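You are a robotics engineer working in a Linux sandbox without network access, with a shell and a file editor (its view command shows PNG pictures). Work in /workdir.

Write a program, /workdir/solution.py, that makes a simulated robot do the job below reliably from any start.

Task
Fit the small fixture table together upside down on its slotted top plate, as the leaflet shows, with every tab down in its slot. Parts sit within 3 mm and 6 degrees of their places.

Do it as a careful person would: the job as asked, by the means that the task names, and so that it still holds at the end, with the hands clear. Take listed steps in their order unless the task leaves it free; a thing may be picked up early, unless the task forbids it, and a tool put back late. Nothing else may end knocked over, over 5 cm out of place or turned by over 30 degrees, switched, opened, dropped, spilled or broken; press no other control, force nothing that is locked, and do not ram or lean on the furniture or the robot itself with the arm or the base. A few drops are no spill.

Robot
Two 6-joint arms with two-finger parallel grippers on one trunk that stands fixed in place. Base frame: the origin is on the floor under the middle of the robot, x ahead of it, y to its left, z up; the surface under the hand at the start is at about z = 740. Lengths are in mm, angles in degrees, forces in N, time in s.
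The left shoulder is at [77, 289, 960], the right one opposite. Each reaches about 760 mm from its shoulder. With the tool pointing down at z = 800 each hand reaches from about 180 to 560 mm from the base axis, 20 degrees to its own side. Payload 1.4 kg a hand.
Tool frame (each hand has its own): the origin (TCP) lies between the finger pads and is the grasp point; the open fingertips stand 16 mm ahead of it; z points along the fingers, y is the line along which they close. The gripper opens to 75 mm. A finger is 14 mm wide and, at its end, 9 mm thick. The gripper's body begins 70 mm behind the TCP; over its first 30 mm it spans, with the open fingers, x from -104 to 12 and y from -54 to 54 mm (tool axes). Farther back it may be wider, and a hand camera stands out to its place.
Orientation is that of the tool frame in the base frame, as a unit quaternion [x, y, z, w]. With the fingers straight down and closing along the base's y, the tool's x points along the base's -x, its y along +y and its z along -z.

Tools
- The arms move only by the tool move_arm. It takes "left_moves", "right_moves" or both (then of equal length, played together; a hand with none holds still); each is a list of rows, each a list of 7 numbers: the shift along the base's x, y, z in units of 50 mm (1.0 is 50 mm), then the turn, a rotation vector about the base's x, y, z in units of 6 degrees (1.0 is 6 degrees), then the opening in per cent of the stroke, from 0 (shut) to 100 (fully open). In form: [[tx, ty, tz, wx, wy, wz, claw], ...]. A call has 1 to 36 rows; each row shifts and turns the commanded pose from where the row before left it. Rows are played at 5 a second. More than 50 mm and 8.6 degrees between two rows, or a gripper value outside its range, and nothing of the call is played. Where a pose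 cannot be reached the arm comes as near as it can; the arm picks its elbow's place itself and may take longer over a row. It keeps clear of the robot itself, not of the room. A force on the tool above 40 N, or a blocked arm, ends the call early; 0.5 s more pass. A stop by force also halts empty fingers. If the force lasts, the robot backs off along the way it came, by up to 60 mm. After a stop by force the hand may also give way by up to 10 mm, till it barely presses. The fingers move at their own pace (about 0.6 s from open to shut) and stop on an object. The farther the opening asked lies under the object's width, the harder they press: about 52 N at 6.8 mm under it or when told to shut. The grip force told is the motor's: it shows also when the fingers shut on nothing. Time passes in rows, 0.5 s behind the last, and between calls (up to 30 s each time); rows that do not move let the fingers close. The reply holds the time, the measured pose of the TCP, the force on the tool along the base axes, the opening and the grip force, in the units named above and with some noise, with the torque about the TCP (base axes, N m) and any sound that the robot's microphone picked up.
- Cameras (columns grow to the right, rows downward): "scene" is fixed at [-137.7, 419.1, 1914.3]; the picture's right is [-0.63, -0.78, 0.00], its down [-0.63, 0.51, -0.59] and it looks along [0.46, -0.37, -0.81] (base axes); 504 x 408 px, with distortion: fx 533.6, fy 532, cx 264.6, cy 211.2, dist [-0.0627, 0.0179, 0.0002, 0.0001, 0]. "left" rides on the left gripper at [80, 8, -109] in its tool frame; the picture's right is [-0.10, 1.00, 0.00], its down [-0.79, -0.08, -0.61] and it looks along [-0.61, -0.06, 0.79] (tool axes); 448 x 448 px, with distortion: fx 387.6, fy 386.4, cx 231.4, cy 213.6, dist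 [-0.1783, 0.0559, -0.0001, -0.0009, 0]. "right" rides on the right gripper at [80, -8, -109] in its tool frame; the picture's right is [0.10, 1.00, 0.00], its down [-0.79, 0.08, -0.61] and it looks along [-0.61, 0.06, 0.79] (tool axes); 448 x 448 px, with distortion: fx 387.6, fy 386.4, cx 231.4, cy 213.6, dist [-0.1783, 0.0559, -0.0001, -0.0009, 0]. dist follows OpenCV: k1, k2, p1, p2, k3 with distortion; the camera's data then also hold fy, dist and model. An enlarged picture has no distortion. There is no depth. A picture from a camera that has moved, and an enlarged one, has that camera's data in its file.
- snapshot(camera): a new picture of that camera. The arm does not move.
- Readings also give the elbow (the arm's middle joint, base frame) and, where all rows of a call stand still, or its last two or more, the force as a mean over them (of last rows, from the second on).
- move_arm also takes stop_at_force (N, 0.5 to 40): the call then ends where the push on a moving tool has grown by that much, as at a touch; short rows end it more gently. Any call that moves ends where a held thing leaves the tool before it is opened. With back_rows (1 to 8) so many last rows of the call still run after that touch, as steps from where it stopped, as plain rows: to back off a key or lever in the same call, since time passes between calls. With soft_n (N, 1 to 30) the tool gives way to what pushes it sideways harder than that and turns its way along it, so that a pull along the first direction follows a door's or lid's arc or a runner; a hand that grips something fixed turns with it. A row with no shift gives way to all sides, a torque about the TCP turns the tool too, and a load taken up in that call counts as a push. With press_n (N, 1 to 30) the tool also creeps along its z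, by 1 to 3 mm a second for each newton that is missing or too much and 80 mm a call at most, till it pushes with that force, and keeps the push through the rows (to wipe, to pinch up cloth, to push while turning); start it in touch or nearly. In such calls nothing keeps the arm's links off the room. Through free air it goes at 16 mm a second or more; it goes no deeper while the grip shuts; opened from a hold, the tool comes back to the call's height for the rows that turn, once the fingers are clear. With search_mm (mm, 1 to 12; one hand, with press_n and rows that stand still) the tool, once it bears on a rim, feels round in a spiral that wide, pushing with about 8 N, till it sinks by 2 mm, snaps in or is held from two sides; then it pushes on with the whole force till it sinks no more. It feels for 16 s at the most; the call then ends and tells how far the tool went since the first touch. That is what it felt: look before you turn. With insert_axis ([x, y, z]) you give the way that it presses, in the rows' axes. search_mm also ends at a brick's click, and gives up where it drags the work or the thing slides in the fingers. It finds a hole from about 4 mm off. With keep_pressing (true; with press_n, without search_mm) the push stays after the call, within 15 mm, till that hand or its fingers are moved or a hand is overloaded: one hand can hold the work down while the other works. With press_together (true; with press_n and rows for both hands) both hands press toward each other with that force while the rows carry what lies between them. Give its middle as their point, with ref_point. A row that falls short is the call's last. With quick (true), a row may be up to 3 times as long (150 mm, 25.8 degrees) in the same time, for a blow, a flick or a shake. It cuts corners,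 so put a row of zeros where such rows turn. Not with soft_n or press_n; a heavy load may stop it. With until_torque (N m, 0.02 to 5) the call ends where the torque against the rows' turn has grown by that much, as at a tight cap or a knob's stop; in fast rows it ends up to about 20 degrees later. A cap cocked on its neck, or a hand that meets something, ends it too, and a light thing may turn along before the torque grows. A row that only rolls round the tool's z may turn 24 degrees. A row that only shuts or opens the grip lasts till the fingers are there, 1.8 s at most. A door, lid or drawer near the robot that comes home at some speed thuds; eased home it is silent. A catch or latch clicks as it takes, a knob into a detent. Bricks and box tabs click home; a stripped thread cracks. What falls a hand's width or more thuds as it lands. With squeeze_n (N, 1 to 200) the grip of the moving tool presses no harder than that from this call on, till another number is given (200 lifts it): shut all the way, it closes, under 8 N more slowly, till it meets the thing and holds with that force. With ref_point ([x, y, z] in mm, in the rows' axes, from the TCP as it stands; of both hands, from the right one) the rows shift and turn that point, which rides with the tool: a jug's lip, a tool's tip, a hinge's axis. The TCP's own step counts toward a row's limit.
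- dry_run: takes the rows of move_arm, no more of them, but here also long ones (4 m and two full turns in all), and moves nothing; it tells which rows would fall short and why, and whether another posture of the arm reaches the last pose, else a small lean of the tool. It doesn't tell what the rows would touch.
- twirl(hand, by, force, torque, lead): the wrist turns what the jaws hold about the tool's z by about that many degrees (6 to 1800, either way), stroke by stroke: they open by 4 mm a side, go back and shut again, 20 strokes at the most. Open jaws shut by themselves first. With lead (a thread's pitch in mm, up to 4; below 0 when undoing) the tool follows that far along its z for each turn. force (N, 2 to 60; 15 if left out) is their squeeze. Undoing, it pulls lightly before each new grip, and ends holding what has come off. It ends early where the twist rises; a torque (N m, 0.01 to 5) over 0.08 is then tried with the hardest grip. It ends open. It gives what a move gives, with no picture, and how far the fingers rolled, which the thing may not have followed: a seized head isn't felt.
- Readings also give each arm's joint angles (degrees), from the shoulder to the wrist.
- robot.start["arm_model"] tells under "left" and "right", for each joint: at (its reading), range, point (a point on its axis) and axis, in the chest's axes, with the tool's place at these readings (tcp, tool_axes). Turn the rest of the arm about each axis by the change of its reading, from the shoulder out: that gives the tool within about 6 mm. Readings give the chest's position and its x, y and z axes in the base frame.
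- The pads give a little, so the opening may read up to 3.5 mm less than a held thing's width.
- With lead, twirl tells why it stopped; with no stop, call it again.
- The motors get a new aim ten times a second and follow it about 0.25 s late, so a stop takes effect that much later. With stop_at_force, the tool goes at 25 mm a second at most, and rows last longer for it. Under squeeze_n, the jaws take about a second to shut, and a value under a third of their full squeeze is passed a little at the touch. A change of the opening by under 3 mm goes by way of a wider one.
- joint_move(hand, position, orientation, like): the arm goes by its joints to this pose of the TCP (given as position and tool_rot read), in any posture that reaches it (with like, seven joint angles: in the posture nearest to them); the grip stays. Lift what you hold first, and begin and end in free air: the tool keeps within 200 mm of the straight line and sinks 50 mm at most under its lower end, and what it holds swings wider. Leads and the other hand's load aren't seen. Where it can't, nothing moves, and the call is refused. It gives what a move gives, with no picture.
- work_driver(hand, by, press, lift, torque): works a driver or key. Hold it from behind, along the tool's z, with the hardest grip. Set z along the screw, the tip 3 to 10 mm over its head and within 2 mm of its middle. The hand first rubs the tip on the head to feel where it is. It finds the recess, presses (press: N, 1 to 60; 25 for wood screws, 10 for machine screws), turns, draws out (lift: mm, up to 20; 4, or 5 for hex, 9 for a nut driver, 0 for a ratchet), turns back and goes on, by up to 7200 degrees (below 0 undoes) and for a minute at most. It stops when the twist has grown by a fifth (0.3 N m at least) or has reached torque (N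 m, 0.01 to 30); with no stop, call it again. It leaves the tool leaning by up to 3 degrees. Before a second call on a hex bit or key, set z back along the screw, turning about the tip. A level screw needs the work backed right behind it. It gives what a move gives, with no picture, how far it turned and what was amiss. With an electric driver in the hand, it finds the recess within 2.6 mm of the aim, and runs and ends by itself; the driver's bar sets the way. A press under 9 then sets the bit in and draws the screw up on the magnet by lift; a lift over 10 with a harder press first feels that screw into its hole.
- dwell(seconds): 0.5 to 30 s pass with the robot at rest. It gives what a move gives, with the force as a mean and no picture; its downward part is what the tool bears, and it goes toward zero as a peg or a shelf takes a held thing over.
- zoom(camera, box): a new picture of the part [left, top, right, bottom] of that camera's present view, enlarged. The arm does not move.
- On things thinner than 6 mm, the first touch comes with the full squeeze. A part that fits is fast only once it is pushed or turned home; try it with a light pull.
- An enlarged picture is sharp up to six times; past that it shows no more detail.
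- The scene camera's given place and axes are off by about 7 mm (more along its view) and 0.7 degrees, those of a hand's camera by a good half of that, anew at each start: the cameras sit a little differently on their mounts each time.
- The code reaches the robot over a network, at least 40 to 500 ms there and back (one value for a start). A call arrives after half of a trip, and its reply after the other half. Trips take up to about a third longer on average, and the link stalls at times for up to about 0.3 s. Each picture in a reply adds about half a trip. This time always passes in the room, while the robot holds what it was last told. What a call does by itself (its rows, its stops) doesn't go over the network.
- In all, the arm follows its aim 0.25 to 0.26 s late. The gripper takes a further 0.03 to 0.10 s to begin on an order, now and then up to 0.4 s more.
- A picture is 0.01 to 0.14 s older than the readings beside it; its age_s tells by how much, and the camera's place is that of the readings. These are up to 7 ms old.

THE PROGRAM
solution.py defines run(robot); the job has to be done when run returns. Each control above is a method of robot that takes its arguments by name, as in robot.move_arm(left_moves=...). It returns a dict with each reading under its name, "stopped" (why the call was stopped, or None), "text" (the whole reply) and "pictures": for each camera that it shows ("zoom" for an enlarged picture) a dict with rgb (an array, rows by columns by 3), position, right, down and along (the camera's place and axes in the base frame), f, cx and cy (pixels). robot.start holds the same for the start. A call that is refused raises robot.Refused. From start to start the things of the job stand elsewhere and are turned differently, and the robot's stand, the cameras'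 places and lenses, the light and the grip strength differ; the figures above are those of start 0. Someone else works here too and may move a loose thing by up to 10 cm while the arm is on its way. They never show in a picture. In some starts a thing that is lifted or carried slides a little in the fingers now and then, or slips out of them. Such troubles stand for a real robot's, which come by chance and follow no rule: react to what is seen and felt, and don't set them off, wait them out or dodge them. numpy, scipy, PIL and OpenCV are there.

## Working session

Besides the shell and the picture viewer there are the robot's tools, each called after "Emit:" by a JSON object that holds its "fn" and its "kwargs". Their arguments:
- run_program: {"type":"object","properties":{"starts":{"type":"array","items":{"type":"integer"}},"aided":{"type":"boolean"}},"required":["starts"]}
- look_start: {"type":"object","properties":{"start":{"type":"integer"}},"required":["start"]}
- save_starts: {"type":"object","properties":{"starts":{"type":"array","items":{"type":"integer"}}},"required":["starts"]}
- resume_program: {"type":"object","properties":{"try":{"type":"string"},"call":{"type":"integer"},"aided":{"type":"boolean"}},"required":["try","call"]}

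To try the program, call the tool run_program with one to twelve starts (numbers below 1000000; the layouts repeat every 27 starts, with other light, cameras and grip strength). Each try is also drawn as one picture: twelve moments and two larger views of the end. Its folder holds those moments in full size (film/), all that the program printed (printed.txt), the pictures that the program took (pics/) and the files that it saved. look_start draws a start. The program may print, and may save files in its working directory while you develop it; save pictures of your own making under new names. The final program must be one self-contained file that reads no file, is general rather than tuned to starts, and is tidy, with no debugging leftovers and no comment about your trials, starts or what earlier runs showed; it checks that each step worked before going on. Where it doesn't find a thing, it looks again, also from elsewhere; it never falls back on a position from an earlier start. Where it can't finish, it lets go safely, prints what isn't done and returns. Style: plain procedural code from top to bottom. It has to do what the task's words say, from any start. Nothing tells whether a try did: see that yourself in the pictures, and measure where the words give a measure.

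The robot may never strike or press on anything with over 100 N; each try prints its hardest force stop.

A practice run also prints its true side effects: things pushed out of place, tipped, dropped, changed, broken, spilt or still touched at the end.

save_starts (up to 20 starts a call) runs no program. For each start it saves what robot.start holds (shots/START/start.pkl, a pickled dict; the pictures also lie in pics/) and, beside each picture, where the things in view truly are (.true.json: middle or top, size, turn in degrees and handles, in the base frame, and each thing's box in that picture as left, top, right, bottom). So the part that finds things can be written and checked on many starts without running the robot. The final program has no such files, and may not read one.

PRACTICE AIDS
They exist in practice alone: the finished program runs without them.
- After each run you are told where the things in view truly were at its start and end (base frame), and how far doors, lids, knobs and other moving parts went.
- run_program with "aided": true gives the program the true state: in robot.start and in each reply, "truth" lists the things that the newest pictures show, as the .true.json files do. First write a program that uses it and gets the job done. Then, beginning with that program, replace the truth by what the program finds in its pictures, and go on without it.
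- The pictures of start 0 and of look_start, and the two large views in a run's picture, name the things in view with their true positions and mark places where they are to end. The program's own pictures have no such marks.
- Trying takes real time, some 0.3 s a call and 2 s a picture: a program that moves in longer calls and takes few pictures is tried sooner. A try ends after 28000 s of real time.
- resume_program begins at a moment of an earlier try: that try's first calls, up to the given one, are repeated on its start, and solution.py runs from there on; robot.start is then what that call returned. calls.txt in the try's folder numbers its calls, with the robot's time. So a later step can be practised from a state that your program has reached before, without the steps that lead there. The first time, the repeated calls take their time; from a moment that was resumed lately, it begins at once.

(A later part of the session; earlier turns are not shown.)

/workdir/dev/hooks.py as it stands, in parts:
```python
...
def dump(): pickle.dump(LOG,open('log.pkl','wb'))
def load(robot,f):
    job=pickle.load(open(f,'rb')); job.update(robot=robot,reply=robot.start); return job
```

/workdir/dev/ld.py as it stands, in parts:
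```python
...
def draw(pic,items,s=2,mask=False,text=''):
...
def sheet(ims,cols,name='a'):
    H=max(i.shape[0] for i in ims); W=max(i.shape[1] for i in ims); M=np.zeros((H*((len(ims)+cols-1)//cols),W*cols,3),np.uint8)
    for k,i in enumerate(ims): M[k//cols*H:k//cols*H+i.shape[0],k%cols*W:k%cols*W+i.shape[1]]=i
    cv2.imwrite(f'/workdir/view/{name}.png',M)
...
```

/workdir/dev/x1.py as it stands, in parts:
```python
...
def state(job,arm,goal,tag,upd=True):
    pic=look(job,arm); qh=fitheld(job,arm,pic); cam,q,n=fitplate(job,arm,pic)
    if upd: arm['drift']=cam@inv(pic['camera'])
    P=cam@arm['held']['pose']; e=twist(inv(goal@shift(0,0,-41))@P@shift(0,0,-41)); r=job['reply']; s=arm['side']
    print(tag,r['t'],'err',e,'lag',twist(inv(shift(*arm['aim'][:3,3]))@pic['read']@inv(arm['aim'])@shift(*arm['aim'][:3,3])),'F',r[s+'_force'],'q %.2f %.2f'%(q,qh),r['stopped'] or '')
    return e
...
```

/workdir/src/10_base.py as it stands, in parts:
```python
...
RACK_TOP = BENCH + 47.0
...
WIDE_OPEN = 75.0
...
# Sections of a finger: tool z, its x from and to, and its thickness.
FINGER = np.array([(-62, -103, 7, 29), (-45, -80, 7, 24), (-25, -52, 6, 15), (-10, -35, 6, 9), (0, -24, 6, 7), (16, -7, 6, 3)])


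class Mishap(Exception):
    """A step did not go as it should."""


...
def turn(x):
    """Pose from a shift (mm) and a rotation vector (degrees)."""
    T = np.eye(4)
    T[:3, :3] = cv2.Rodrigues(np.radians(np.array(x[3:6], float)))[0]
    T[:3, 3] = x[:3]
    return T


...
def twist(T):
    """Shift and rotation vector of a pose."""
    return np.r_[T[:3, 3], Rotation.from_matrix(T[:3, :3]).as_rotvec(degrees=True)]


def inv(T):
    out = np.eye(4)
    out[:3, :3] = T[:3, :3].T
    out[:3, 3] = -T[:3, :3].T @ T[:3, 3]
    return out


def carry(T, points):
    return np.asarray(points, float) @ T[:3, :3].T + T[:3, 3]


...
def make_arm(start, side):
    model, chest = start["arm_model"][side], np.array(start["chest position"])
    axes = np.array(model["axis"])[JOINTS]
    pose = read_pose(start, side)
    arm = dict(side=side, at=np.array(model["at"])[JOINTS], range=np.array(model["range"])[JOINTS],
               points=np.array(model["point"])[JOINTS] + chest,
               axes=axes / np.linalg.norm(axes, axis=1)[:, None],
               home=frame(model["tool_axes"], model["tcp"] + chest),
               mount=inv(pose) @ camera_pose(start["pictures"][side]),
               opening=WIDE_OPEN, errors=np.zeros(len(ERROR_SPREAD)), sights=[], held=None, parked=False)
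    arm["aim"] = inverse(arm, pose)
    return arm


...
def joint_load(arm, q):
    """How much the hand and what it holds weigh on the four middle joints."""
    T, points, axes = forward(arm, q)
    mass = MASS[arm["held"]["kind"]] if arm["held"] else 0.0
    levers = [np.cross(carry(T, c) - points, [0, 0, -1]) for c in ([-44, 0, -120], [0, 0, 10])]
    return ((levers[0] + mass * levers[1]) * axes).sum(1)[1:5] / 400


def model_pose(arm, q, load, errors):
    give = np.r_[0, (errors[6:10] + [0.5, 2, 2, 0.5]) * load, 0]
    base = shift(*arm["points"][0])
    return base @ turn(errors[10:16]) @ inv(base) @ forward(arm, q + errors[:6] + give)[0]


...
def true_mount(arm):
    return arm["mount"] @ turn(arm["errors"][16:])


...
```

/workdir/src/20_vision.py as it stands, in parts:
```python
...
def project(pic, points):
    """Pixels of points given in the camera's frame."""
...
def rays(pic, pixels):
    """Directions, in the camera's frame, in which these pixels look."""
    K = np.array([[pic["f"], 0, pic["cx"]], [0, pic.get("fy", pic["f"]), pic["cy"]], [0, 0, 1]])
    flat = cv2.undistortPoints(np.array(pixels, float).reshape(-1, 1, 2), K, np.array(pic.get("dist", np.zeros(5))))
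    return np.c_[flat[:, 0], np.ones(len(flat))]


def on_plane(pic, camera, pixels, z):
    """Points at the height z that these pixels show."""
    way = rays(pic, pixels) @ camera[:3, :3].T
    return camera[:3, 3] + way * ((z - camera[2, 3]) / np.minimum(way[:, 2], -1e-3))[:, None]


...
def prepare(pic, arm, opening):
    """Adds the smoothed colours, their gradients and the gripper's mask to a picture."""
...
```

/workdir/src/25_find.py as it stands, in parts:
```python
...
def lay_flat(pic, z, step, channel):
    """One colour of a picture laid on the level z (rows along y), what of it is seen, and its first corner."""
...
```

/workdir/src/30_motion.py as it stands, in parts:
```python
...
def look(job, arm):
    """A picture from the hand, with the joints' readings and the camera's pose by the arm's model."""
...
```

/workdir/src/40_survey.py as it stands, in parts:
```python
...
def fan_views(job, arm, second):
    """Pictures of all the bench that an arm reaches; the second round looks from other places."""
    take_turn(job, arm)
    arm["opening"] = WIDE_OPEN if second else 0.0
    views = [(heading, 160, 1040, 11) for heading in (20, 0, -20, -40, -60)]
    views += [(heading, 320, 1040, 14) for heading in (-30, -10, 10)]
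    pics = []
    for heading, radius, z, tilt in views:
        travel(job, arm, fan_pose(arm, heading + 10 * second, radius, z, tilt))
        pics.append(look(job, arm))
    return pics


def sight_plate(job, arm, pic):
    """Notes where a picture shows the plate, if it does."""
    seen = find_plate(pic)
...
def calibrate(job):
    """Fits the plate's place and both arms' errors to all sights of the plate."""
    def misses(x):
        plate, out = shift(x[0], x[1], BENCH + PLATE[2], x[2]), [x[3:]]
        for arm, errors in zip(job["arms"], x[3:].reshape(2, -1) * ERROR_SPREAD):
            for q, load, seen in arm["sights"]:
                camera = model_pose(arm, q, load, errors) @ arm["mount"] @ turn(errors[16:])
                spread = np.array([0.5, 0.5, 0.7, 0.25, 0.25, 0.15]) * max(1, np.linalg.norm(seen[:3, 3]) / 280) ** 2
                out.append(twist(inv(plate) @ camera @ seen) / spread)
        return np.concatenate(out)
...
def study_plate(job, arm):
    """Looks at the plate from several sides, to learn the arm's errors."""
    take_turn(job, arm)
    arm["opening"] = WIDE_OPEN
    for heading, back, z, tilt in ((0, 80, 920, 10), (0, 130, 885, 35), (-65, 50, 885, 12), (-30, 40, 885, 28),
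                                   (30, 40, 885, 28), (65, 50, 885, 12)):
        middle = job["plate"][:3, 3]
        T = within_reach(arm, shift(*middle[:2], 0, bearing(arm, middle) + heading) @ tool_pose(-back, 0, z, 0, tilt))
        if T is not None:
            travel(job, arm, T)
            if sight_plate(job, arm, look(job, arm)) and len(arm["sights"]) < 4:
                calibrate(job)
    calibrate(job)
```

View /workdir/view/a.png

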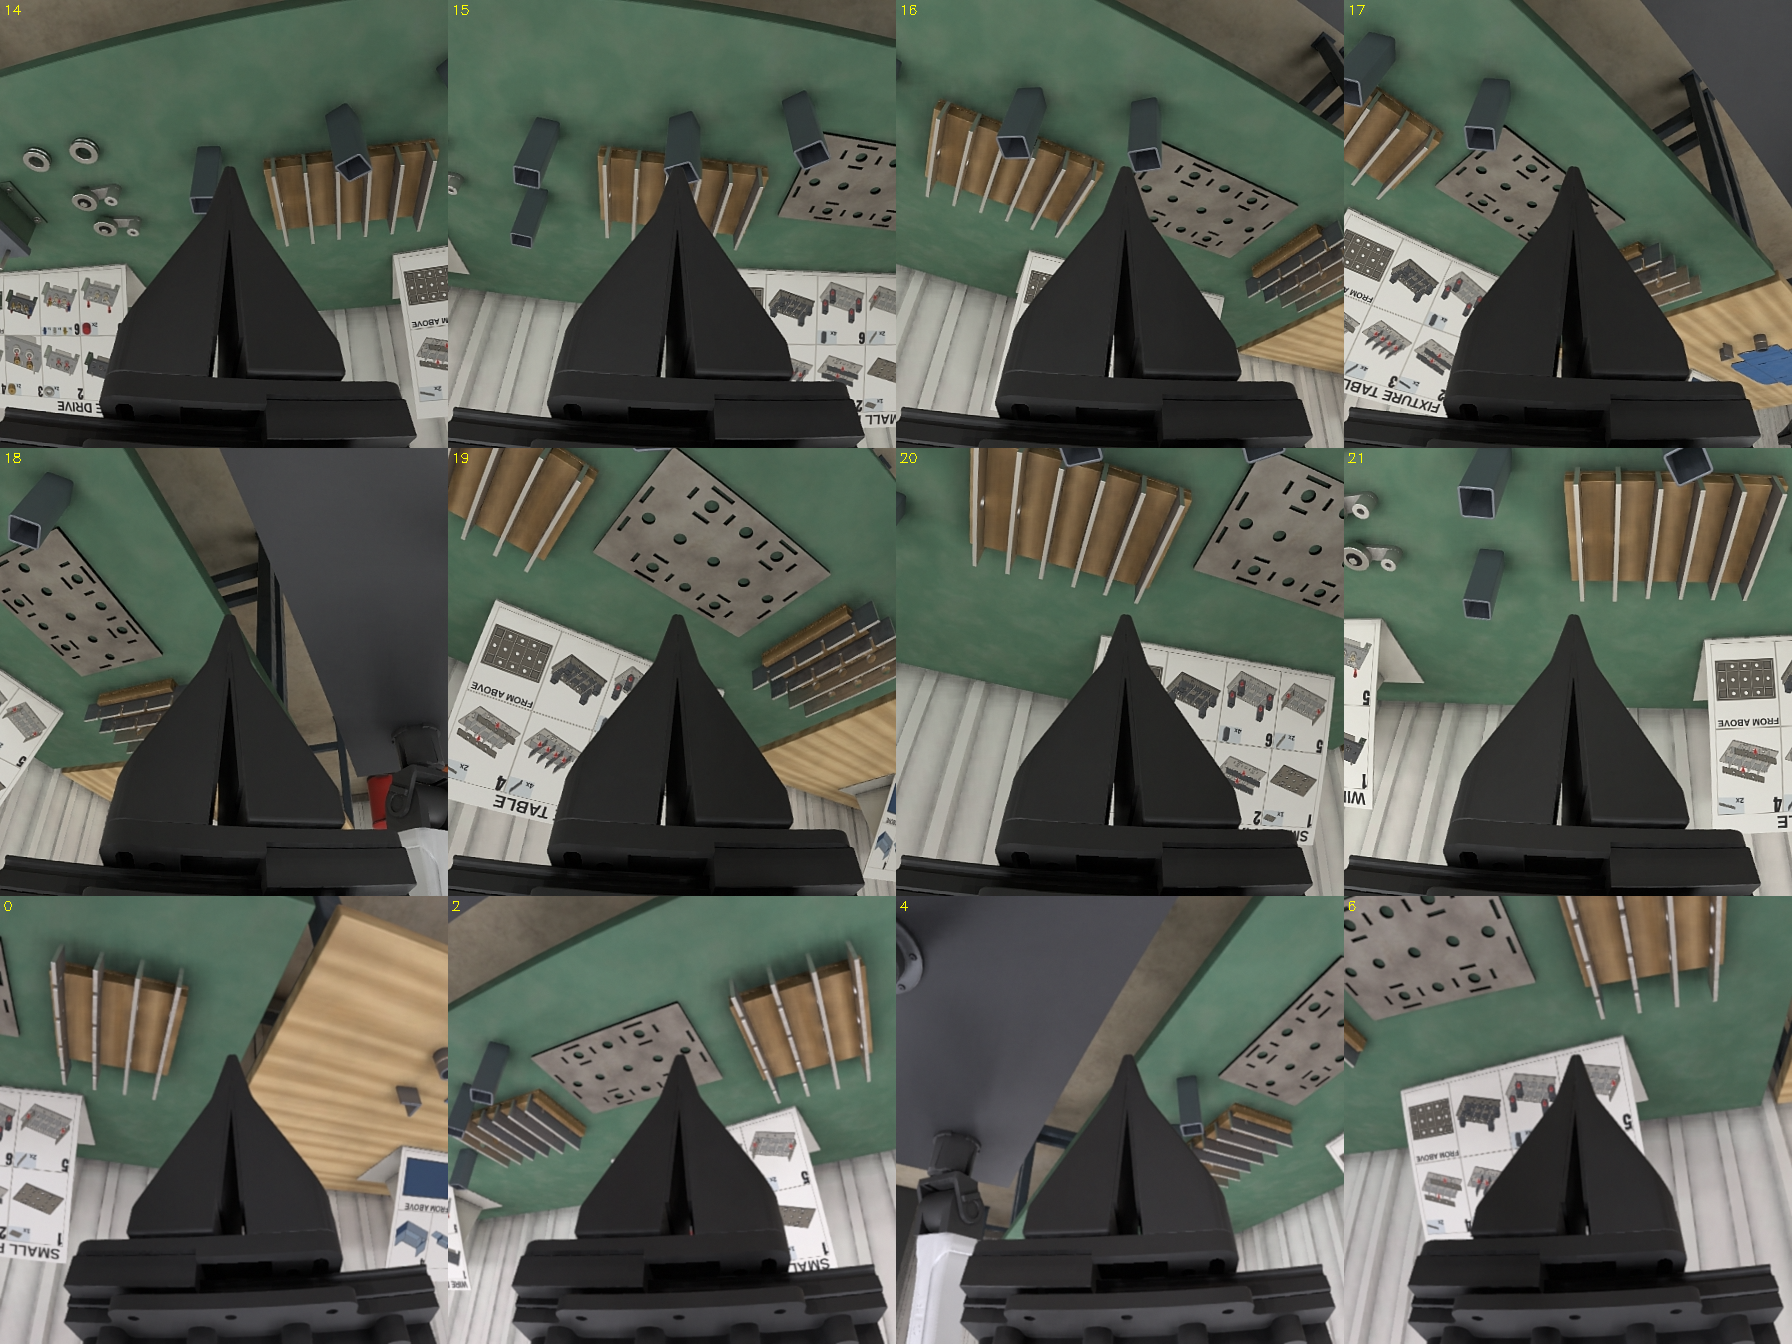

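Emit:
{"fn": "run_program", "kwargs": {"starts": [29,41,49,38,32,43]}}

```text
start 29: the program ran to its end; ended at 137 s after 58 calls; force stops 0; side effects: none; picture: runs/024_start29/film.png
truly, at the start (base frame, mm): long rib middle [404.0, 307.0, 767.0], turned 0.0 degrees; long rib middle [404.0, 261.0, 767.0], turned 0.0 degrees; cross rib middle [444.0, -125.0, 767.0], turned 0.0 degrees; cross rib middle [444.0, -165.0, 767.0], turned 0.0 degrees; cross rib middle [444.0, -205.0, 767.0], turned 0.0 degrees; cross rib middle [444.0, -245.0, 767.0], turned 0.0 degrees; long apron middle [404.0, 399.0, 767.0], turned 0.0 degrees; long apron middle [404.0, 353.0, 767.0], turned 0.0 degrees; short apron middle [444.0, -285.0, 767.0], turned 0.0 degrees; short apron middle [444.0, -325.0, 767.0], turned 0.0 degrees; square leg middle [350.0, -408.0, 785.0], turned -42.0 degrees; square leg middle [296.0, -135.0, 785.0], turned -79.0 degrees; square leg middle [243.0, -203.0, 785.0], turned -157.0 degrees; square leg middle [320.0, -349.0, 785.0], turned 165.0 degrees; drive roll middle [309.0, -575.0, 746.0], turned -90.0 degrees; pressure arm middle [396.0, -600.0, 754.0], turned -86.0 degrees
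truly, at the end (base frame, mm): long rib middle [404.0, 307.0, 767.0], turned 0.0 degrees; long rib middle [404.0, 261.0, 767.0], turned 0.0 degrees; cross rib middle [444.0, -125.0, 767.0], turned 0.0 degrees; cross rib middle [444.0, -165.0, 767.0], turned 0.0 degrees; cross rib middle [444.0, -205.0, 767.0], turned 0.0 degrees; cross rib middle [444.0, -245.0, 767.0], turned 0.0 degrees; long apron middle [404.0, 399.0, 767.0], turned 0.0 degrees; long apron middle [404.0, 353.0, 767.0], turned 0.0 degrees; short apron middle [444.0, -285.0, 767.0], turned 0.0 degrees; short apron middle [444.0, -325.0, 767.0], turned 0.0 degrees; square leg middle [350.0, -408.0, 785.0], turned -42.0 degrees; square leg middle [296.0, -135.0, 785.0], turned -79.0 degrees; square leg middle [243.0, -203.0, 785.0], turned -157.0 degrees; square leg middle [320.0, -349.0, 785.0], turned 165.0 degrees; slotted top plate middle [389.0, 60.0, 743.0], turned -90.0 degrees; leaflet middle [655.0, -21.0, 873.0], turned -91.0 degrees

start 41: the program ran to its end; ended at 120 s after 58 calls; force stops 0; side effects: none; picture: runs/024_start41/film.png
truly, at the start (base frame, mm): long rib middle [454.0, 207.0, 767.0], turned 0.0 degrees; long rib middle [454.0, 161.0, 767.0], turned 0.0 degrees; cross rib middle [494.0, -225.0, 767.0], turned 0.0 degrees; cross rib middle [494.0, -265.0, 767.0], turned 0.0 degrees; cross rib middle [494.0, -305.0, 767.0], turned 0.0 degrees; cross rib middle [494.0, -345.0, 767.0], turned 0.0 degrees; long apron middle [454.0, 299.0, 767.0], turned 0.0 degrees; long apron middle [454.0, 253.0, 767.0], turned 0.0 degrees; short apron middle [494.0, -385.0, 767.0], turned 0.0 degrees; short apron middle [494.0, -425.0, 767.0], turned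 0.0 degrees; square leg middle [285.0, -95.0, 785.0], turned -140.0 degrees; square leg middle [284.0, -219.0, 785.0], turned 175.0 degrees; square leg middle [335.0, -505.0, 785.0], turned -178.0 degrees; square leg middle [672.0, -443.0, 785.0], turned 50.0 degrees; slotted top plate middle [439.0, -40.0, 743.0], turned -90.0 degrees; drive roll middle [359.0, -675.0, 746.0], turned -90.0 degrees
truly, at the end (base frame, mm): long rib middle [454.0, 207.0, 767.0], turned 0.0 degrees; long rib middle [454.0, 161.0, 767.0], turned 0.0 degrees; cross rib middle [494.0, -225.0, 767.0], turned 0.0 degrees; cross rib middle [494.0, -265.0, 767.0], turned 0.0 degrees; cross rib middle [494.0, -305.0, 767.0], turned 0.0 degrees; cross rib middle [494.0, -345.0, 767.0], turned 0.0 degrees; long apron middle [454.0, 299.0, 767.0], turned 0.0 degrees; long apron middle [454.0, 253.0, 767.0], turned 0.0 degrees; short apron middle [494.0, -385.0, 767.0], turned 0.0 degrees; short apron middle [494.0, -425.0, 767.0], turned 0.0 degrees; square leg middle [285.0, -95.0, 785.0], turned -140.0 degrees; square leg middle [284.0, -219.0, 785.0], turned 175.0 degrees; square leg middle [335.0, -505.0, 785.0], turned -178.0 degrees; square leg middle [672.0, -443.0, 785.0], turned 50.0 degrees; slotted top plate middle [439.0, -40.0, 743.0], turned -90.0 degrees; welded pipe middle [379.0, 715.0, 760.0], turned -90.0 degrees

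start 49: the program ran to its end; ended at 132 s after 58 calls; force stops 0; side effects: none; picture: runs/024_start49/film.png
truly, at the start (base frame, mm): long rib middle [504.0, 357.0, 767.0], turned 0.0 degrees; long rib middle [504.0, 311.0, 767.0], turned 0.0 degrees; cross rib middle [544.0, -75.0, 767.0], turned 0.0 degrees; cross rib middle [544.0, -115.0, 767.0], turned 0.0 degrees; cross rib middle [544.0, -155.0, 767.0], turned 0.0 degrees; cross rib middle [544.0, -195.0, 767.0], turned 0.0 degrees; long apron middle [504.0, 449.0, 767.0], turned 0.0 degrees; long apron middle [504.0, 403.0, 767.0], turned 0.0 degrees; short apron middle [544.0, -235.0, 767.0], turned 0.0 degrees; short apron middle [544.0, -275.0, 767.0], turned 0.0 degrees; square leg middle [614.0, -13.0, 785.0], turned -76.0 degrees; square leg middle [439.0, -332.0, 785.0], turned 141.0 degrees; square leg middle [321.0, 17.0, 785.0], turned -70.0 degrees; drive roll middle [409.0, -525.0, 746.0], turned -90.0 degrees; drive roll middle [409.0, -605.0, 746.0], turned -90.0 degrees; pressure arm middle [496.0, -550.0, 754.0], turned -86.0 degrees
truly, at the end (base frame, mm): long rib middle [504.0, 357.0, 767.0], turned 0.0 degrees; long rib middle [504.0, 311.0, 767.0], turned 0.0 degrees; cross rib middle [544.0, -75.0, 767.0], turned 0.0 degrees; cross rib middle [544.0, -115.0, 767.0], turned 0.0 degrees; cross rib middle [544.0, -155.0, 767.0], turned 0.0 degrees; cross rib middle [544.0, -195.0, 767.0], turned 0.0 degrees; long apron middle [504.0, 449.0, 767.0], turned 0.0 degrees; long apron middle [504.0, 403.0, 767.0], turned 0.0 degrees; short apron middle [544.0, -235.0, 767.0], turned 0.0 degrees; short apron middle [544.0, -275.0, 767.0], turned 0.0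 degrees; square leg middle [614.0, -13.0, 785.0], turned -76.0 degrees; square leg middle [439.0, -332.0, 785.0], turned 141.0 degrees; square leg middle [321.0, 17.0, 785.0], turned -70.0 degrees; slotted top plate middle [489.0, 110.0, 743.0], turned -90.0 degrees; leaflet middle [809.0, 43.0, 873.0], turned -105.0 degrees

start 38: the program ran to its end; ended at 122 s after 58 calls; force stops 0; side effects: none; picture: runs/024_start38/film.png
truly, at the start (base frame, mm): long rib middle [454.0, 307.0, 767.0], turned 0.0 degrees; long rib middle [454.0, 261.0, 767.0], turned 0.0 degrees; cross rib middle [494.0, -125.0, 767.0], turned 0.0 degrees; cross rib middle [494.0, -165.0, 767.0], turned 0.0 degrees; cross rib middle [494.0, -205.0, 767.0], turned 0.0 degrees; cross rib middle [494.0, -245.0, 767.0], turned 0.0 degrees; long apron middle [454.0, 399.0, 767.0], turned 0.0 degrees; long apron middle [454.0, 353.0, 767.0], turned 0.0 degrees; short apron middle [494.0, -285.0, 767.0], turned 0.0 degrees; short apron middle [494.0, -325.0, 767.0], turned 0.0 degrees; square leg middle [567.0, -17.0, 785.0], turned -73.0 degrees; square leg middle [291.0, 80.0, 785.0], turned -113.0 degrees; square leg middle [388.0, -120.0, 785.0], turned -5.0 degrees; square leg middle [272.0, -51.0, 785.0], turned -133.0 degrees; slotted top plate middle [439.0, 60.0, 743.0], turned -90.0 degrees; leaflet middle [759.0, 154.0, 873.0], turned -76.0 degrees
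truly, at the end (base frame, mm): long rib middle [454.0, 307.0, 767.0], turned 0.0 degrees; long rib middle [454.0, 261.0, 767.0], turned 0.0 degrees; cross rib middle [494.0, -125.0, 767.0], turned 0.0 degrees; cross rib middle [494.0, -165.0, 767.0], turned 0.0 degrees; cross rib middle [494.0, -205.0, 767.0], turned 0.0 degrees; cross rib middle [494.0, -245.0, 767.0], turned 0.0 degrees; long apron middle [454.0, 399.0, 767.0], turned 0.0 degrees; long apron middle [454.0, 353.0, 767.0], turned 0.0 degrees; short apron middle [494.0, -285.0, 767.0], turned 0.0 degrees; short apron middle [494.0, -325.0, 767.0], turned 0.0 degrees; square leg middle [567.0, -17.0, 785.0], turned -73.0 degrees; square leg middle [291.0, 80.0, 785.0], turned -113.0 degrees; square leg middle [388.0, -120.0, 785.0], turned -5.0 degrees; square leg middle [272.0, -51.0, 785.0], turned -133.0 degrees; slotted top plate middle [439.0, 60.0, 743.0], turned -90.0 degrees; leaflet middle [759.0, 154.0, 873.0], turned -76.0 degrees

start 32: the program ran to its end; ended at 124 s after 58 calls; force stops 0; side effects: none; picture: runs/024_start32/film.png
truly, at the start (base frame, mm): long rib middle [404.0, 357.0, 767.0], turned 0.0 degrees; long rib middle [404.0, 311.0, 767.0], turned 0.0 degrees; cross rib middle [444.0, -75.0, 767.0], turned 0.0 degrees; cross rib middle [444.0, -115.0, 767.0], turned 0.0 degrees; cross rib middle [444.0, -155.0, 767.0], turned 0.0 degrees; cross rib middle [444.0, -195.0, 767.0], turned 0.0 degrees; long apron middle [404.0, 449.0, 767.0], turned 0.0 degrees; long apron middle [404.0, 403.0, 767.0], turned 0.0 degrees; short apron middle [444.0, -235.0, 767.0], turned 0.0 degrees; short apron middle [444.0, -275.0, 767.0], turned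 0.0 degrees; square leg middle [245.0, -306.0, 785.0], turned 52.0 degrees; square leg middle [552.0, 99.0, 785.0], turned -91.0 degrees; square leg middle [360.0, -425.0, 785.0], turned 119.0 degrees; square leg middle [239.0, -73.0, 785.0], turned 59.0 degrees; slotted top plate middle [389.0, 110.0, 743.0], turned -90.0 degrees; drive roll middle [309.0, -525.0, 746.0], turned -90.0 degrees
truly, at the end (base frame, mm): long rib middle [404.0, 357.0, 767.0], turned 0.0 degrees; long rib middle [404.0, 311.0, 767.0], turned 0.0 degrees; cross rib middle [444.0, -75.0, 767.0], turned 0.0 degrees; cross rib middle [444.0, -115.0, 767.0], turned 0.0 degrees; cross rib middle [444.0, -195.0, 767.0], turned 0.0 degrees; long apron middle [404.0, 449.0, 767.0], turned 0.0 degrees; long apron middle [404.0, 403.0, 767.0], turned 0.0 degrees; short apron middle [444.0, -235.0, 767.0], turned 0.0 degrees; short apron middle [444.0, -275.0, 767.0], turned 0.0 degrees; square leg middle [245.0, -306.0, 785.0], turned 52.0 degrees; square leg middle [552.0, 99.0, 785.0], turned -91.0 degrees; square leg middle [360.0, -425.0, 785.0], turned 119.0 degrees; slotted top plate middle [389.0, 110.0, 743.0], turned -90.0 degrees; leaflet middle [724.0, 17.0, 873.0], turned -99.0 degrees

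start 43: the program ran to its end; ended at 129 s after 58 calls; force stops 0; side effects: none; picture: runs/024_start43/film.png
truly, at the start (base frame, mm): long rib middle [454.0, 257.0, 767.0], turned 0.0 degrees; long rib middle [454.0, 211.0, 767.0], turned 0.0 degrees; cross rib middle [494.0, -175.0, 767.0], turned 0.0 degrees; cross rib middle [494.0, -215.0, 767.0], turned 0.0 degrees; cross rib middle [494.0, -255.0, 767.0], turned 0.0 degrees; cross rib middle [494.0, -295.0, 767.0], turned 0.0 degrees; long apron middle [454.0, 349.0, 767.0], turned 0.0 degrees; long apron middle [454.0, 303.0, 767.0], turned 0.0 degrees; short apron middle [494.0, -335.0, 767.0], turned 0.0 degrees; short apron middle [494.0, -375.0, 767.0], turned 0.0 degrees; square leg middle [368.0, -382.0, 785.0], turned -107.0 degrees; square leg middle [314.0, -37.0, 785.0], turned 169.0 degrees; square leg middle [293.0, -114.0, 785.0], turned 15.0 degrees; square leg middle [290.0, -313.0, 785.0], turned 125.0 degrees; drive roll middle [359.0, -625.0, 746.0], turned -90.0 degrees; slotted top plate middle [439.0, 10.0, 743.0], turned -90.0 degrees
truly, at the end (base frame, mm): long rib middle [454.0, 257.0, 767.0], turned 0.0 degrees; long rib middle [454.0, 211.0, 767.0], turned 0.0 degrees; cross rib middle [494.0, -175.0, 767.0], turned 0.0 degrees; cross rib middle [494.0, -255.0, 767.0], turned 0.0 degrees; cross rib middle [494.0, -295.0, 767.0], turned 0.0 degrees; long apron middle [454.0, 349.0, 767.0], turned 0.0 degrees; long apron middle [454.0, 303.0, 767.0], turned 0.0 degrees; short apron middle [494.0, -335.0, 767.0], turned 0.0 degrees; short apron middle [494.0, -375.0, 767.0], turned 0.0 degrees; square leg middle [314.0, -37.0, 785.0], turned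 169.0 degrees; square leg middle [293.0, -114.0, 785.0], turned 15.0 degrees; slotted top plate middle [439.0, 10.0, 743.0], turned -90.0 degrees; leaflet middle [722.0, -62.0, 873.0], turned -84.0 degrees
```

```bash
cd /workdir; for f in runs/024*/log.txt; do echo $f; sed -n 1,4p $f; grep -E '^\[.{130,}' $f | cut -c 97-; done
```

```text
runs/024_start29/log.txt
[0, 1, 1, 1, 1, 1, 1, 0] [375.15  58.94 746.     0.     0.     0.04] 25.2 1.226502394999999
12 [376.08  57.51 746.     0.     0.    -0.21] 61.5
[0, 0, 1, 1, 1, 1, 0, 0] [381.24  63.58 746.     0.     0.     0.81] 92.5 3.7267200480000042
10 [381.44  65.15 746.     0.     0.     0.9 ] 136.3
 -0.9   1.89  4.17 -0.18  0.13  0.17]
  5.23  1.76 -1.8  -0.34  0.25 -0.02]
runs/024_start32/log.txt
[0, 1, 1, 1, 1, 1, 0, 0] [411.91 104.03 746.     0.     0.    -0.27] 21.7 1.1322628340000005
11 [411.21 106.4  746.     0.     0.    -0.31] 55.3
[0, 0, 0, 0, 1, 1, 0, 0] [397.78  89.49 746.     0.     0.    -3.51] 80.0 3.5650321090000006
8 [397.04  88.81 746.     0.     0.    -3.59] 123.4
  1.5  -2.65 -3.21  0.26  0.06  0.02]
  1.07  0.42 -4.74  0.19 -0.04 -0.08]
runs/024_start38/log.txt
[0, 1, 1, 1, 1, 1, 1, 0] [ 423.59   60.77  746.     -0.     -0.   -179.05] 22.1 1.4004381170000002
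12 [ 424.43   61.55  746.     -0.     -0.   -179.23] 53.7
[0, 0, 1, 1, 1, 1, 1, 0] [ 428.6    68.56  746.     -0.     -0.   -178.45] 80.8 3.4803792909999984
11 [ 429.36   69.02  746.     -0.     -0.   -178.25] 121.9
  4.39 -0.09 -7.01 -0.23  0.23 -0.05]
 -2.7  -4.15 -4.99 -0.23 -0.15 -0.11]
runs/024_start41/log.txt
[0, 1, 1, 1, 1, 1, 1, 0] [440.05 -48.88 746.     0.     0.    -0.54] 22.2 0.9803520789999993
12 [439.66 -50.77 746.     0.     0.    -0.89] 54.9
[0, 1, 1, 1, 1, 1, 1, 0] [447.78 -38.46 746.     0.     0.     0.35] 82.1 3.9813356649999996
12 [448.15 -37.3  746.     0.     0.     0.41] 119.8
 -0.02  0.17  1.62 -0.1   0.26  0.21]
  2.83  0.67  3.39  0.15  0.39  0.19]
runs/024_start43/log.txt
[0, 1, 1, 1, 1, 1, 1, 0] [442.37  11.43 746.     0.     0.     0.3 ] 23.7 1.1805846530000004
12 [441.96  10.14 746.     0.     0.     0.04] 58.8
[0, 1, 1, 1, 1, 1, 1, 0] [432.17   0.95 746.     0.     0.    -1.64] 87.4 4.3551971359999975
12 [432.26   0.81 746.     0.     0.    -1.59] 128.6
 -0.48 -2.1   5.99  0.28  0.11  0.11]
  1.06 -2.42 -3.6   0.07  0.01  0.  ]
runs/024_start49/log.txt
[0, 1, 1, 1, 1, 1, 1, 1] [488.18 116.73 746.     0.     0.     0.62] 23.4 1.3866999189999998
13 [488.83 113.92 746.     0.     0.     0.43] 57.2
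[0, 0, 0, 0, 1, 1, 0, 0] [486.03 108.26 746.     0.     0.    -0.37] 85.7 3.891802837
8 [485.14 107.5  746.     0.     0.    -0.56] 132.0
 -2.02  1.68  3.58 -0.18 -0.03  0.02]
  3.06 -3.65 -0.82  0.25  0.01 -0.04]
```

```bash
cd /workdir && cat >> dev/ld.py <<'E'
def run_of(pattern):
    d=glob.glob(f'/workdir/runs/{pattern}')[0]; return pickle.load(open(d+'/state.pkl','rb')),pickle.load(open(d+'/log.pkl','rb'))
def ready(job,p,recal=True):
    arm=[a for a in job['arms'] if a['side']==p['side']][0]; p=dict(p); prepare(p,arm,p['opening'])
    if recal: p['camera']=model_pose(arm,p['joints'],joint_load(dict(arm,held=p.get('held')),p['joints']),arm['errors'])@true_mount(arm)
    return arm,p
E
cat > /tmp/t.py <<'E'
exec(open('/workdir/dev/ld.py').read())
ims=[]
for d in sorted(glob.glob('/workdir/runs/02[34]*')):
    job,L=run_of(os.path.basename(d))
    for arm in job['arms']:
        P=[p for p in L if p['side']==arm['side'] and p['opening']>70]
        im=np.mean([p['rgb'] for p in P],0).astype(np.uint8); p=dict(P[0],rgb=im)
        row=[]
        for s in (-1,1):
            pts=np.array([(x,s*y,16) for x in (-7,6) for y in (37.5,40.5)]+[(6,s*37.5,z) for z in (10,0,-10)])
            px=project(p,carry(inv(true_mount(arm)),pts)); c=px[:4].mean(0).round().astype(int)
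            I=draw(p,[(px,(0,0,255))],4); row.append(I[(c[1]-22)*4:(c[1]+38)*4,(c[0]-22)*4:(c[0]+22)*4])
        ims.append(np.hstack(row))
sheet(ims,4)
E
python3 /tmp/t.py
```

```text
(no output)
```

View /workdir/view/a.png

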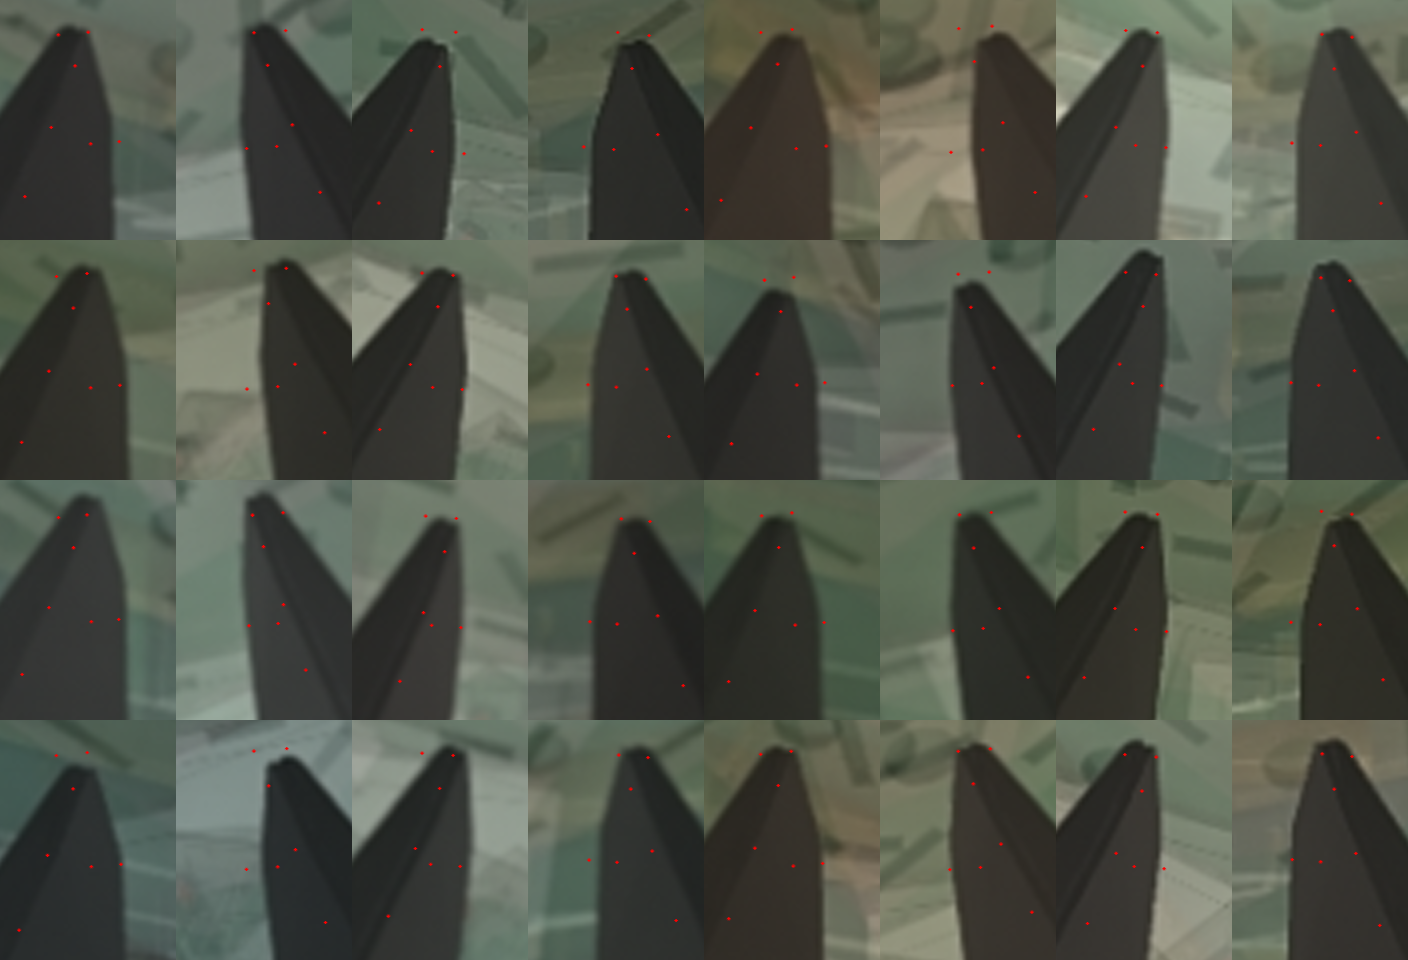

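```bash
cd /workdir && python3 - <<'E'
s=open('src/10_base.py').read()
s=s.replace('''

class Mishap''','''FINGERTIPS = np.array([(6.0, -39.0, 16.0), (6.0, 39.0, 16.0)])


class Mishap''',1).replace('(16, -7, 6, 3)])FINGERTIPS','(16, -7, 6, 3)])\nFINGERTIPS')
s=s.replace('sights=[], held=None','sights=[], tips=None, held=None')
open('src/10_base.py','w').write(s)
s=open('src/25_find.py').read()
s+='''

def find_fingertips(arm, pics):
    """Directions in which the camera sees the open fingers' tips; the fingers stay dark in all pictures."""
    bright, tips = cv2.GaussianBlur(np.max([pic["rgb"].mean(2) for pic in pics], 0), (0, 0), 0.7), []
    for u, v in project(pics[0], carry(inv(true_mount(arm)), FINGERTIPS)).round().astype(int) - 18:
        patch = bright[v:v + 37, u:u + 37]
        dark = patch < (np.percentile(patch, 8) + np.median(patch[:6])) / 2
        row = np.flatnonzero(np.r_[True, dark.sum(1) < 3])[-1]
        if not 0 < row < 33:
            return None
        tips.append((u + np.flatnonzero(dark[row + 2]).mean(), v + row - 0.5))
    return rays(pics[0], tips)[:, :2]
'''
open('src/25_find.py','w').write(s)
s=open('src/40_survey.py').read()
s=s.replace('''            for q, load, seen in arm["sights"]:
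                camera = model_pose(arm, q, load, errors) @ arm["mount"] @ turn(errors[16:])
''','''            mount = arm["mount"] @ turn(errors[16:])
            if arm["tips"] is not None:
                tips = carry(inv(mount), FINGERTIPS)
                out.append(np.ravel(tips[:, :2] / tips[:, 2:] - arm["tips"]) / 0.002)
            for q, load, seen in arm["sights"]:
                camera = model_pose(arm, q, load, errors) @ mount
''')
s=s.replace('''    arm["opening"] = WIDE_OPEN
    for heading''','''    arm["opening"], pics = WIDE_OPEN, []
    for heading''')
s=s.replace('''            if sight_plate(job, arm, look(job, arm)) and len(arm["sights"]) < 4:
                calibrate(job)
    calibrate(job)''','''            pics.append(look(job, arm))
            if sight_plate(job, arm, pics[-1]) and len(arm["sights"]) < 4:
                calibrate(job)
    if len(pics) > 2:
        arm["tips"] = find_fingertips(arm, pics)
    calibrate(job)''')
open('src/40_survey.py','w').write(s)
E
sed -n 36,46p src/10_base.py
cat > /tmp/t.py <<'E'
exec(open('/workdir/dev/ld.py').read())
R=[]
for d in sorted(glob.glob('/workdir/runs/02[34]*')):
    job,L=run_of(os.path.basename(d))
    for arm in job['arms']:
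        P=[p for p in L if p['side']==arm['side'] and p['opening']>70]
        t=find_fingertips(arm,P); tips=carry(inv(true_mount(arm)),FINGERTIPS); r=((t-tips[:,:2]/tips[:,2:])*387).ravel(); R.append(r); arm['tips']=t; arm['e0']=arm['errors'][16:19].copy()
    def res(): return np.array([twist(inv(job['plate'])@model_pose(a,q,l,a['errors'])@true_mount(a)@seen) for a in job['arms'] for q,l,seen in a['sights'][-6:]]).std(0)
    r0=res(); calibrate(job); print(os.path.basename(d),R[-2],R[-1],[a['errors'][16:19]-a['e0'] for a in job['arms']],r0,res())
    pickle.dump(job,open(d+'/state2.pkl','wb'))
print(np.mean(R,0),np.std(R,0))
E
python3 /tmp/t.py
```

```text
WIDE_OPEN = 75.0
JOINTS = [0, 1, 3, 4, 5, 6]
STIFFNESS = np.array([80.0, 80.0, 80.0, 10.0, 10.0, 10.0])  # of the joints, N m / rad
TRAVEL_HEIGHT = BENCH + 120.0
# Sections of a finger: tool z, its x from and to, and its thickness.
FINGER = np.array([(-62, -103, 7, 29), (-45, -80, 7, 24), (-25, -52, 6, 15), (-10, -35, 6, 9), (0, -24, 6, 7), (16, -7, 6, 3)])
FINGERTIPS = np.array([(6.0, -39.0, 16.0), (6.0, 39.0, 16.0)])


class Mishap(Exception):
    """A step did not go as it should."""
023_start0 [-0.9  -2.46  4.72 -3.1 ] [-2.85  2.29  0.63  1.53] [array([-1.01,  1.19,  1.41]), array([ 0.62, -0.69,  1.27])] [0.35 0.41 0.19 0.09 0.07 0.06] [0.4  0.45 0.21 0.13 0.15 0.07]
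023_start1 [1.96 1.3  5.37 1.08] [ 0.62 -0.95  0.24 -1.97] [array([-1.72, -0.46,  1.21]), array([-0.07,  0.58, -0.34])] [0.35 0.32 0.35 0.09 0.1  0.08] [0.38 0.37 0.34 0.11 0.1  0.08]
024_start29 [ 3.67 -2.79  4.17 -2.52] [ 1.14 -0.55 -0.25 -2.46] [array([-2.02,  1.08, -0.17]), array([ 0.02,  0.62, -0.68])] [0.36 0.32 0.19 0.06 0.08 0.08] [0.39 0.37 0.18 0.08 0.07 0.08]
024_start32 [-0.29  2.37  0.01  2.78] [ 1.24 -5.5  -0.85 -3.9 ] [array([ 0.05, -1.07,  0.47]), array([-0.25,  1.99, -1.33])] [0.32 0.46 0.2  0.1  0.06 0.08] [0.3  0.43 0.21 0.09 0.06 0.08]
024_start38 [ 2.86 -5.17 -1.46 -4.56] [ 0.26  0.7   0.08 -1.09] [array([-0.35,  2.05, -2.03]), array([ 0.13,  0.05, -0.12])] [0.62 0.51 0.32 0.1  0.06 0.11] [0.56 0.56 0.32 0.1  0.05 0.11]
024_start41 [ 0.84  0.4  -0.38 -0.44] [-0.37  0.71  1.86  0.8 ] [array([-0.  ,  0.  , -0.34]), array([-0.38, -0.29,  0.77])] [0.27 0.34 0.19 0.06 0.09 0.07] [0.29 0.33 0.18 0.04 0.09 0.07]
024_start43 [1.63 2.52 4.57 2.54] [ 3.18 -1.58  1.72 -2.14] [array([-1.54, -0.93,  1.19]), array([-1.23,  0.74, -0.73])] [0.37 0.41 0.2  0.06 0.08 0.08] [0.34 0.47 0.18 0.09 0.09 0.08]
024_start49 [ 1.04 -1.21  0.45 -1.59] [-1.78 -4.08 -1.32 -3.86] [array([-0.34,  0.57, -0.35]), array([ 0.82,  1.64, -0.37])] [0.37 0.56 0.15 0.05 0.08 0.08] [0.39 0.63 0.16 0.05 0.06 0.08]
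[ 0.76 -0.87  1.22 -1.18] [1.7  2.51 2.2  2.25]
```

```bash
cd /workdir && sed -i "s#open(d+'/state.pkl','rb')#open(d+'/state2.pkl' if os.path.exists(d+'/state2.pkl') else d+'/state.pkl','rb')#" dev/ld.py && cat > /tmp/t.py <<'E'
exec(open('/workdir/dev/ld.py').read())
ims=[]
for d,ns in (('023_start0',(0,1,15,20)),('023_start1',(0,1,16,20)),('024_start38',(1,15,16,20))):
    job,L=run_of(d)
    for n in ns:
        arm,p=ready(job,L[n]); F=[lay_flat(p,RACK_TOP,1.0,c) for c in (2,1,0)]
        im=np.dstack([np.clip((f[0]/20)**2-10,0,255)*f[1] for f in F]).astype(np.uint8)
        c=on_plane(p,p['camera'],[(224,120)],RACK_TOP)[0][:2]-F[0][2]; im=np.pad(im,((300,300),(300,300),(0,0))); c=c.astype(int)+300
        ims.append(im[c[1]-220:c[1]+220,c[0]-200:c[0]+240])
sheet(ims,4)
E
python3 /tmp/t.py
```

```text
(no output)
```

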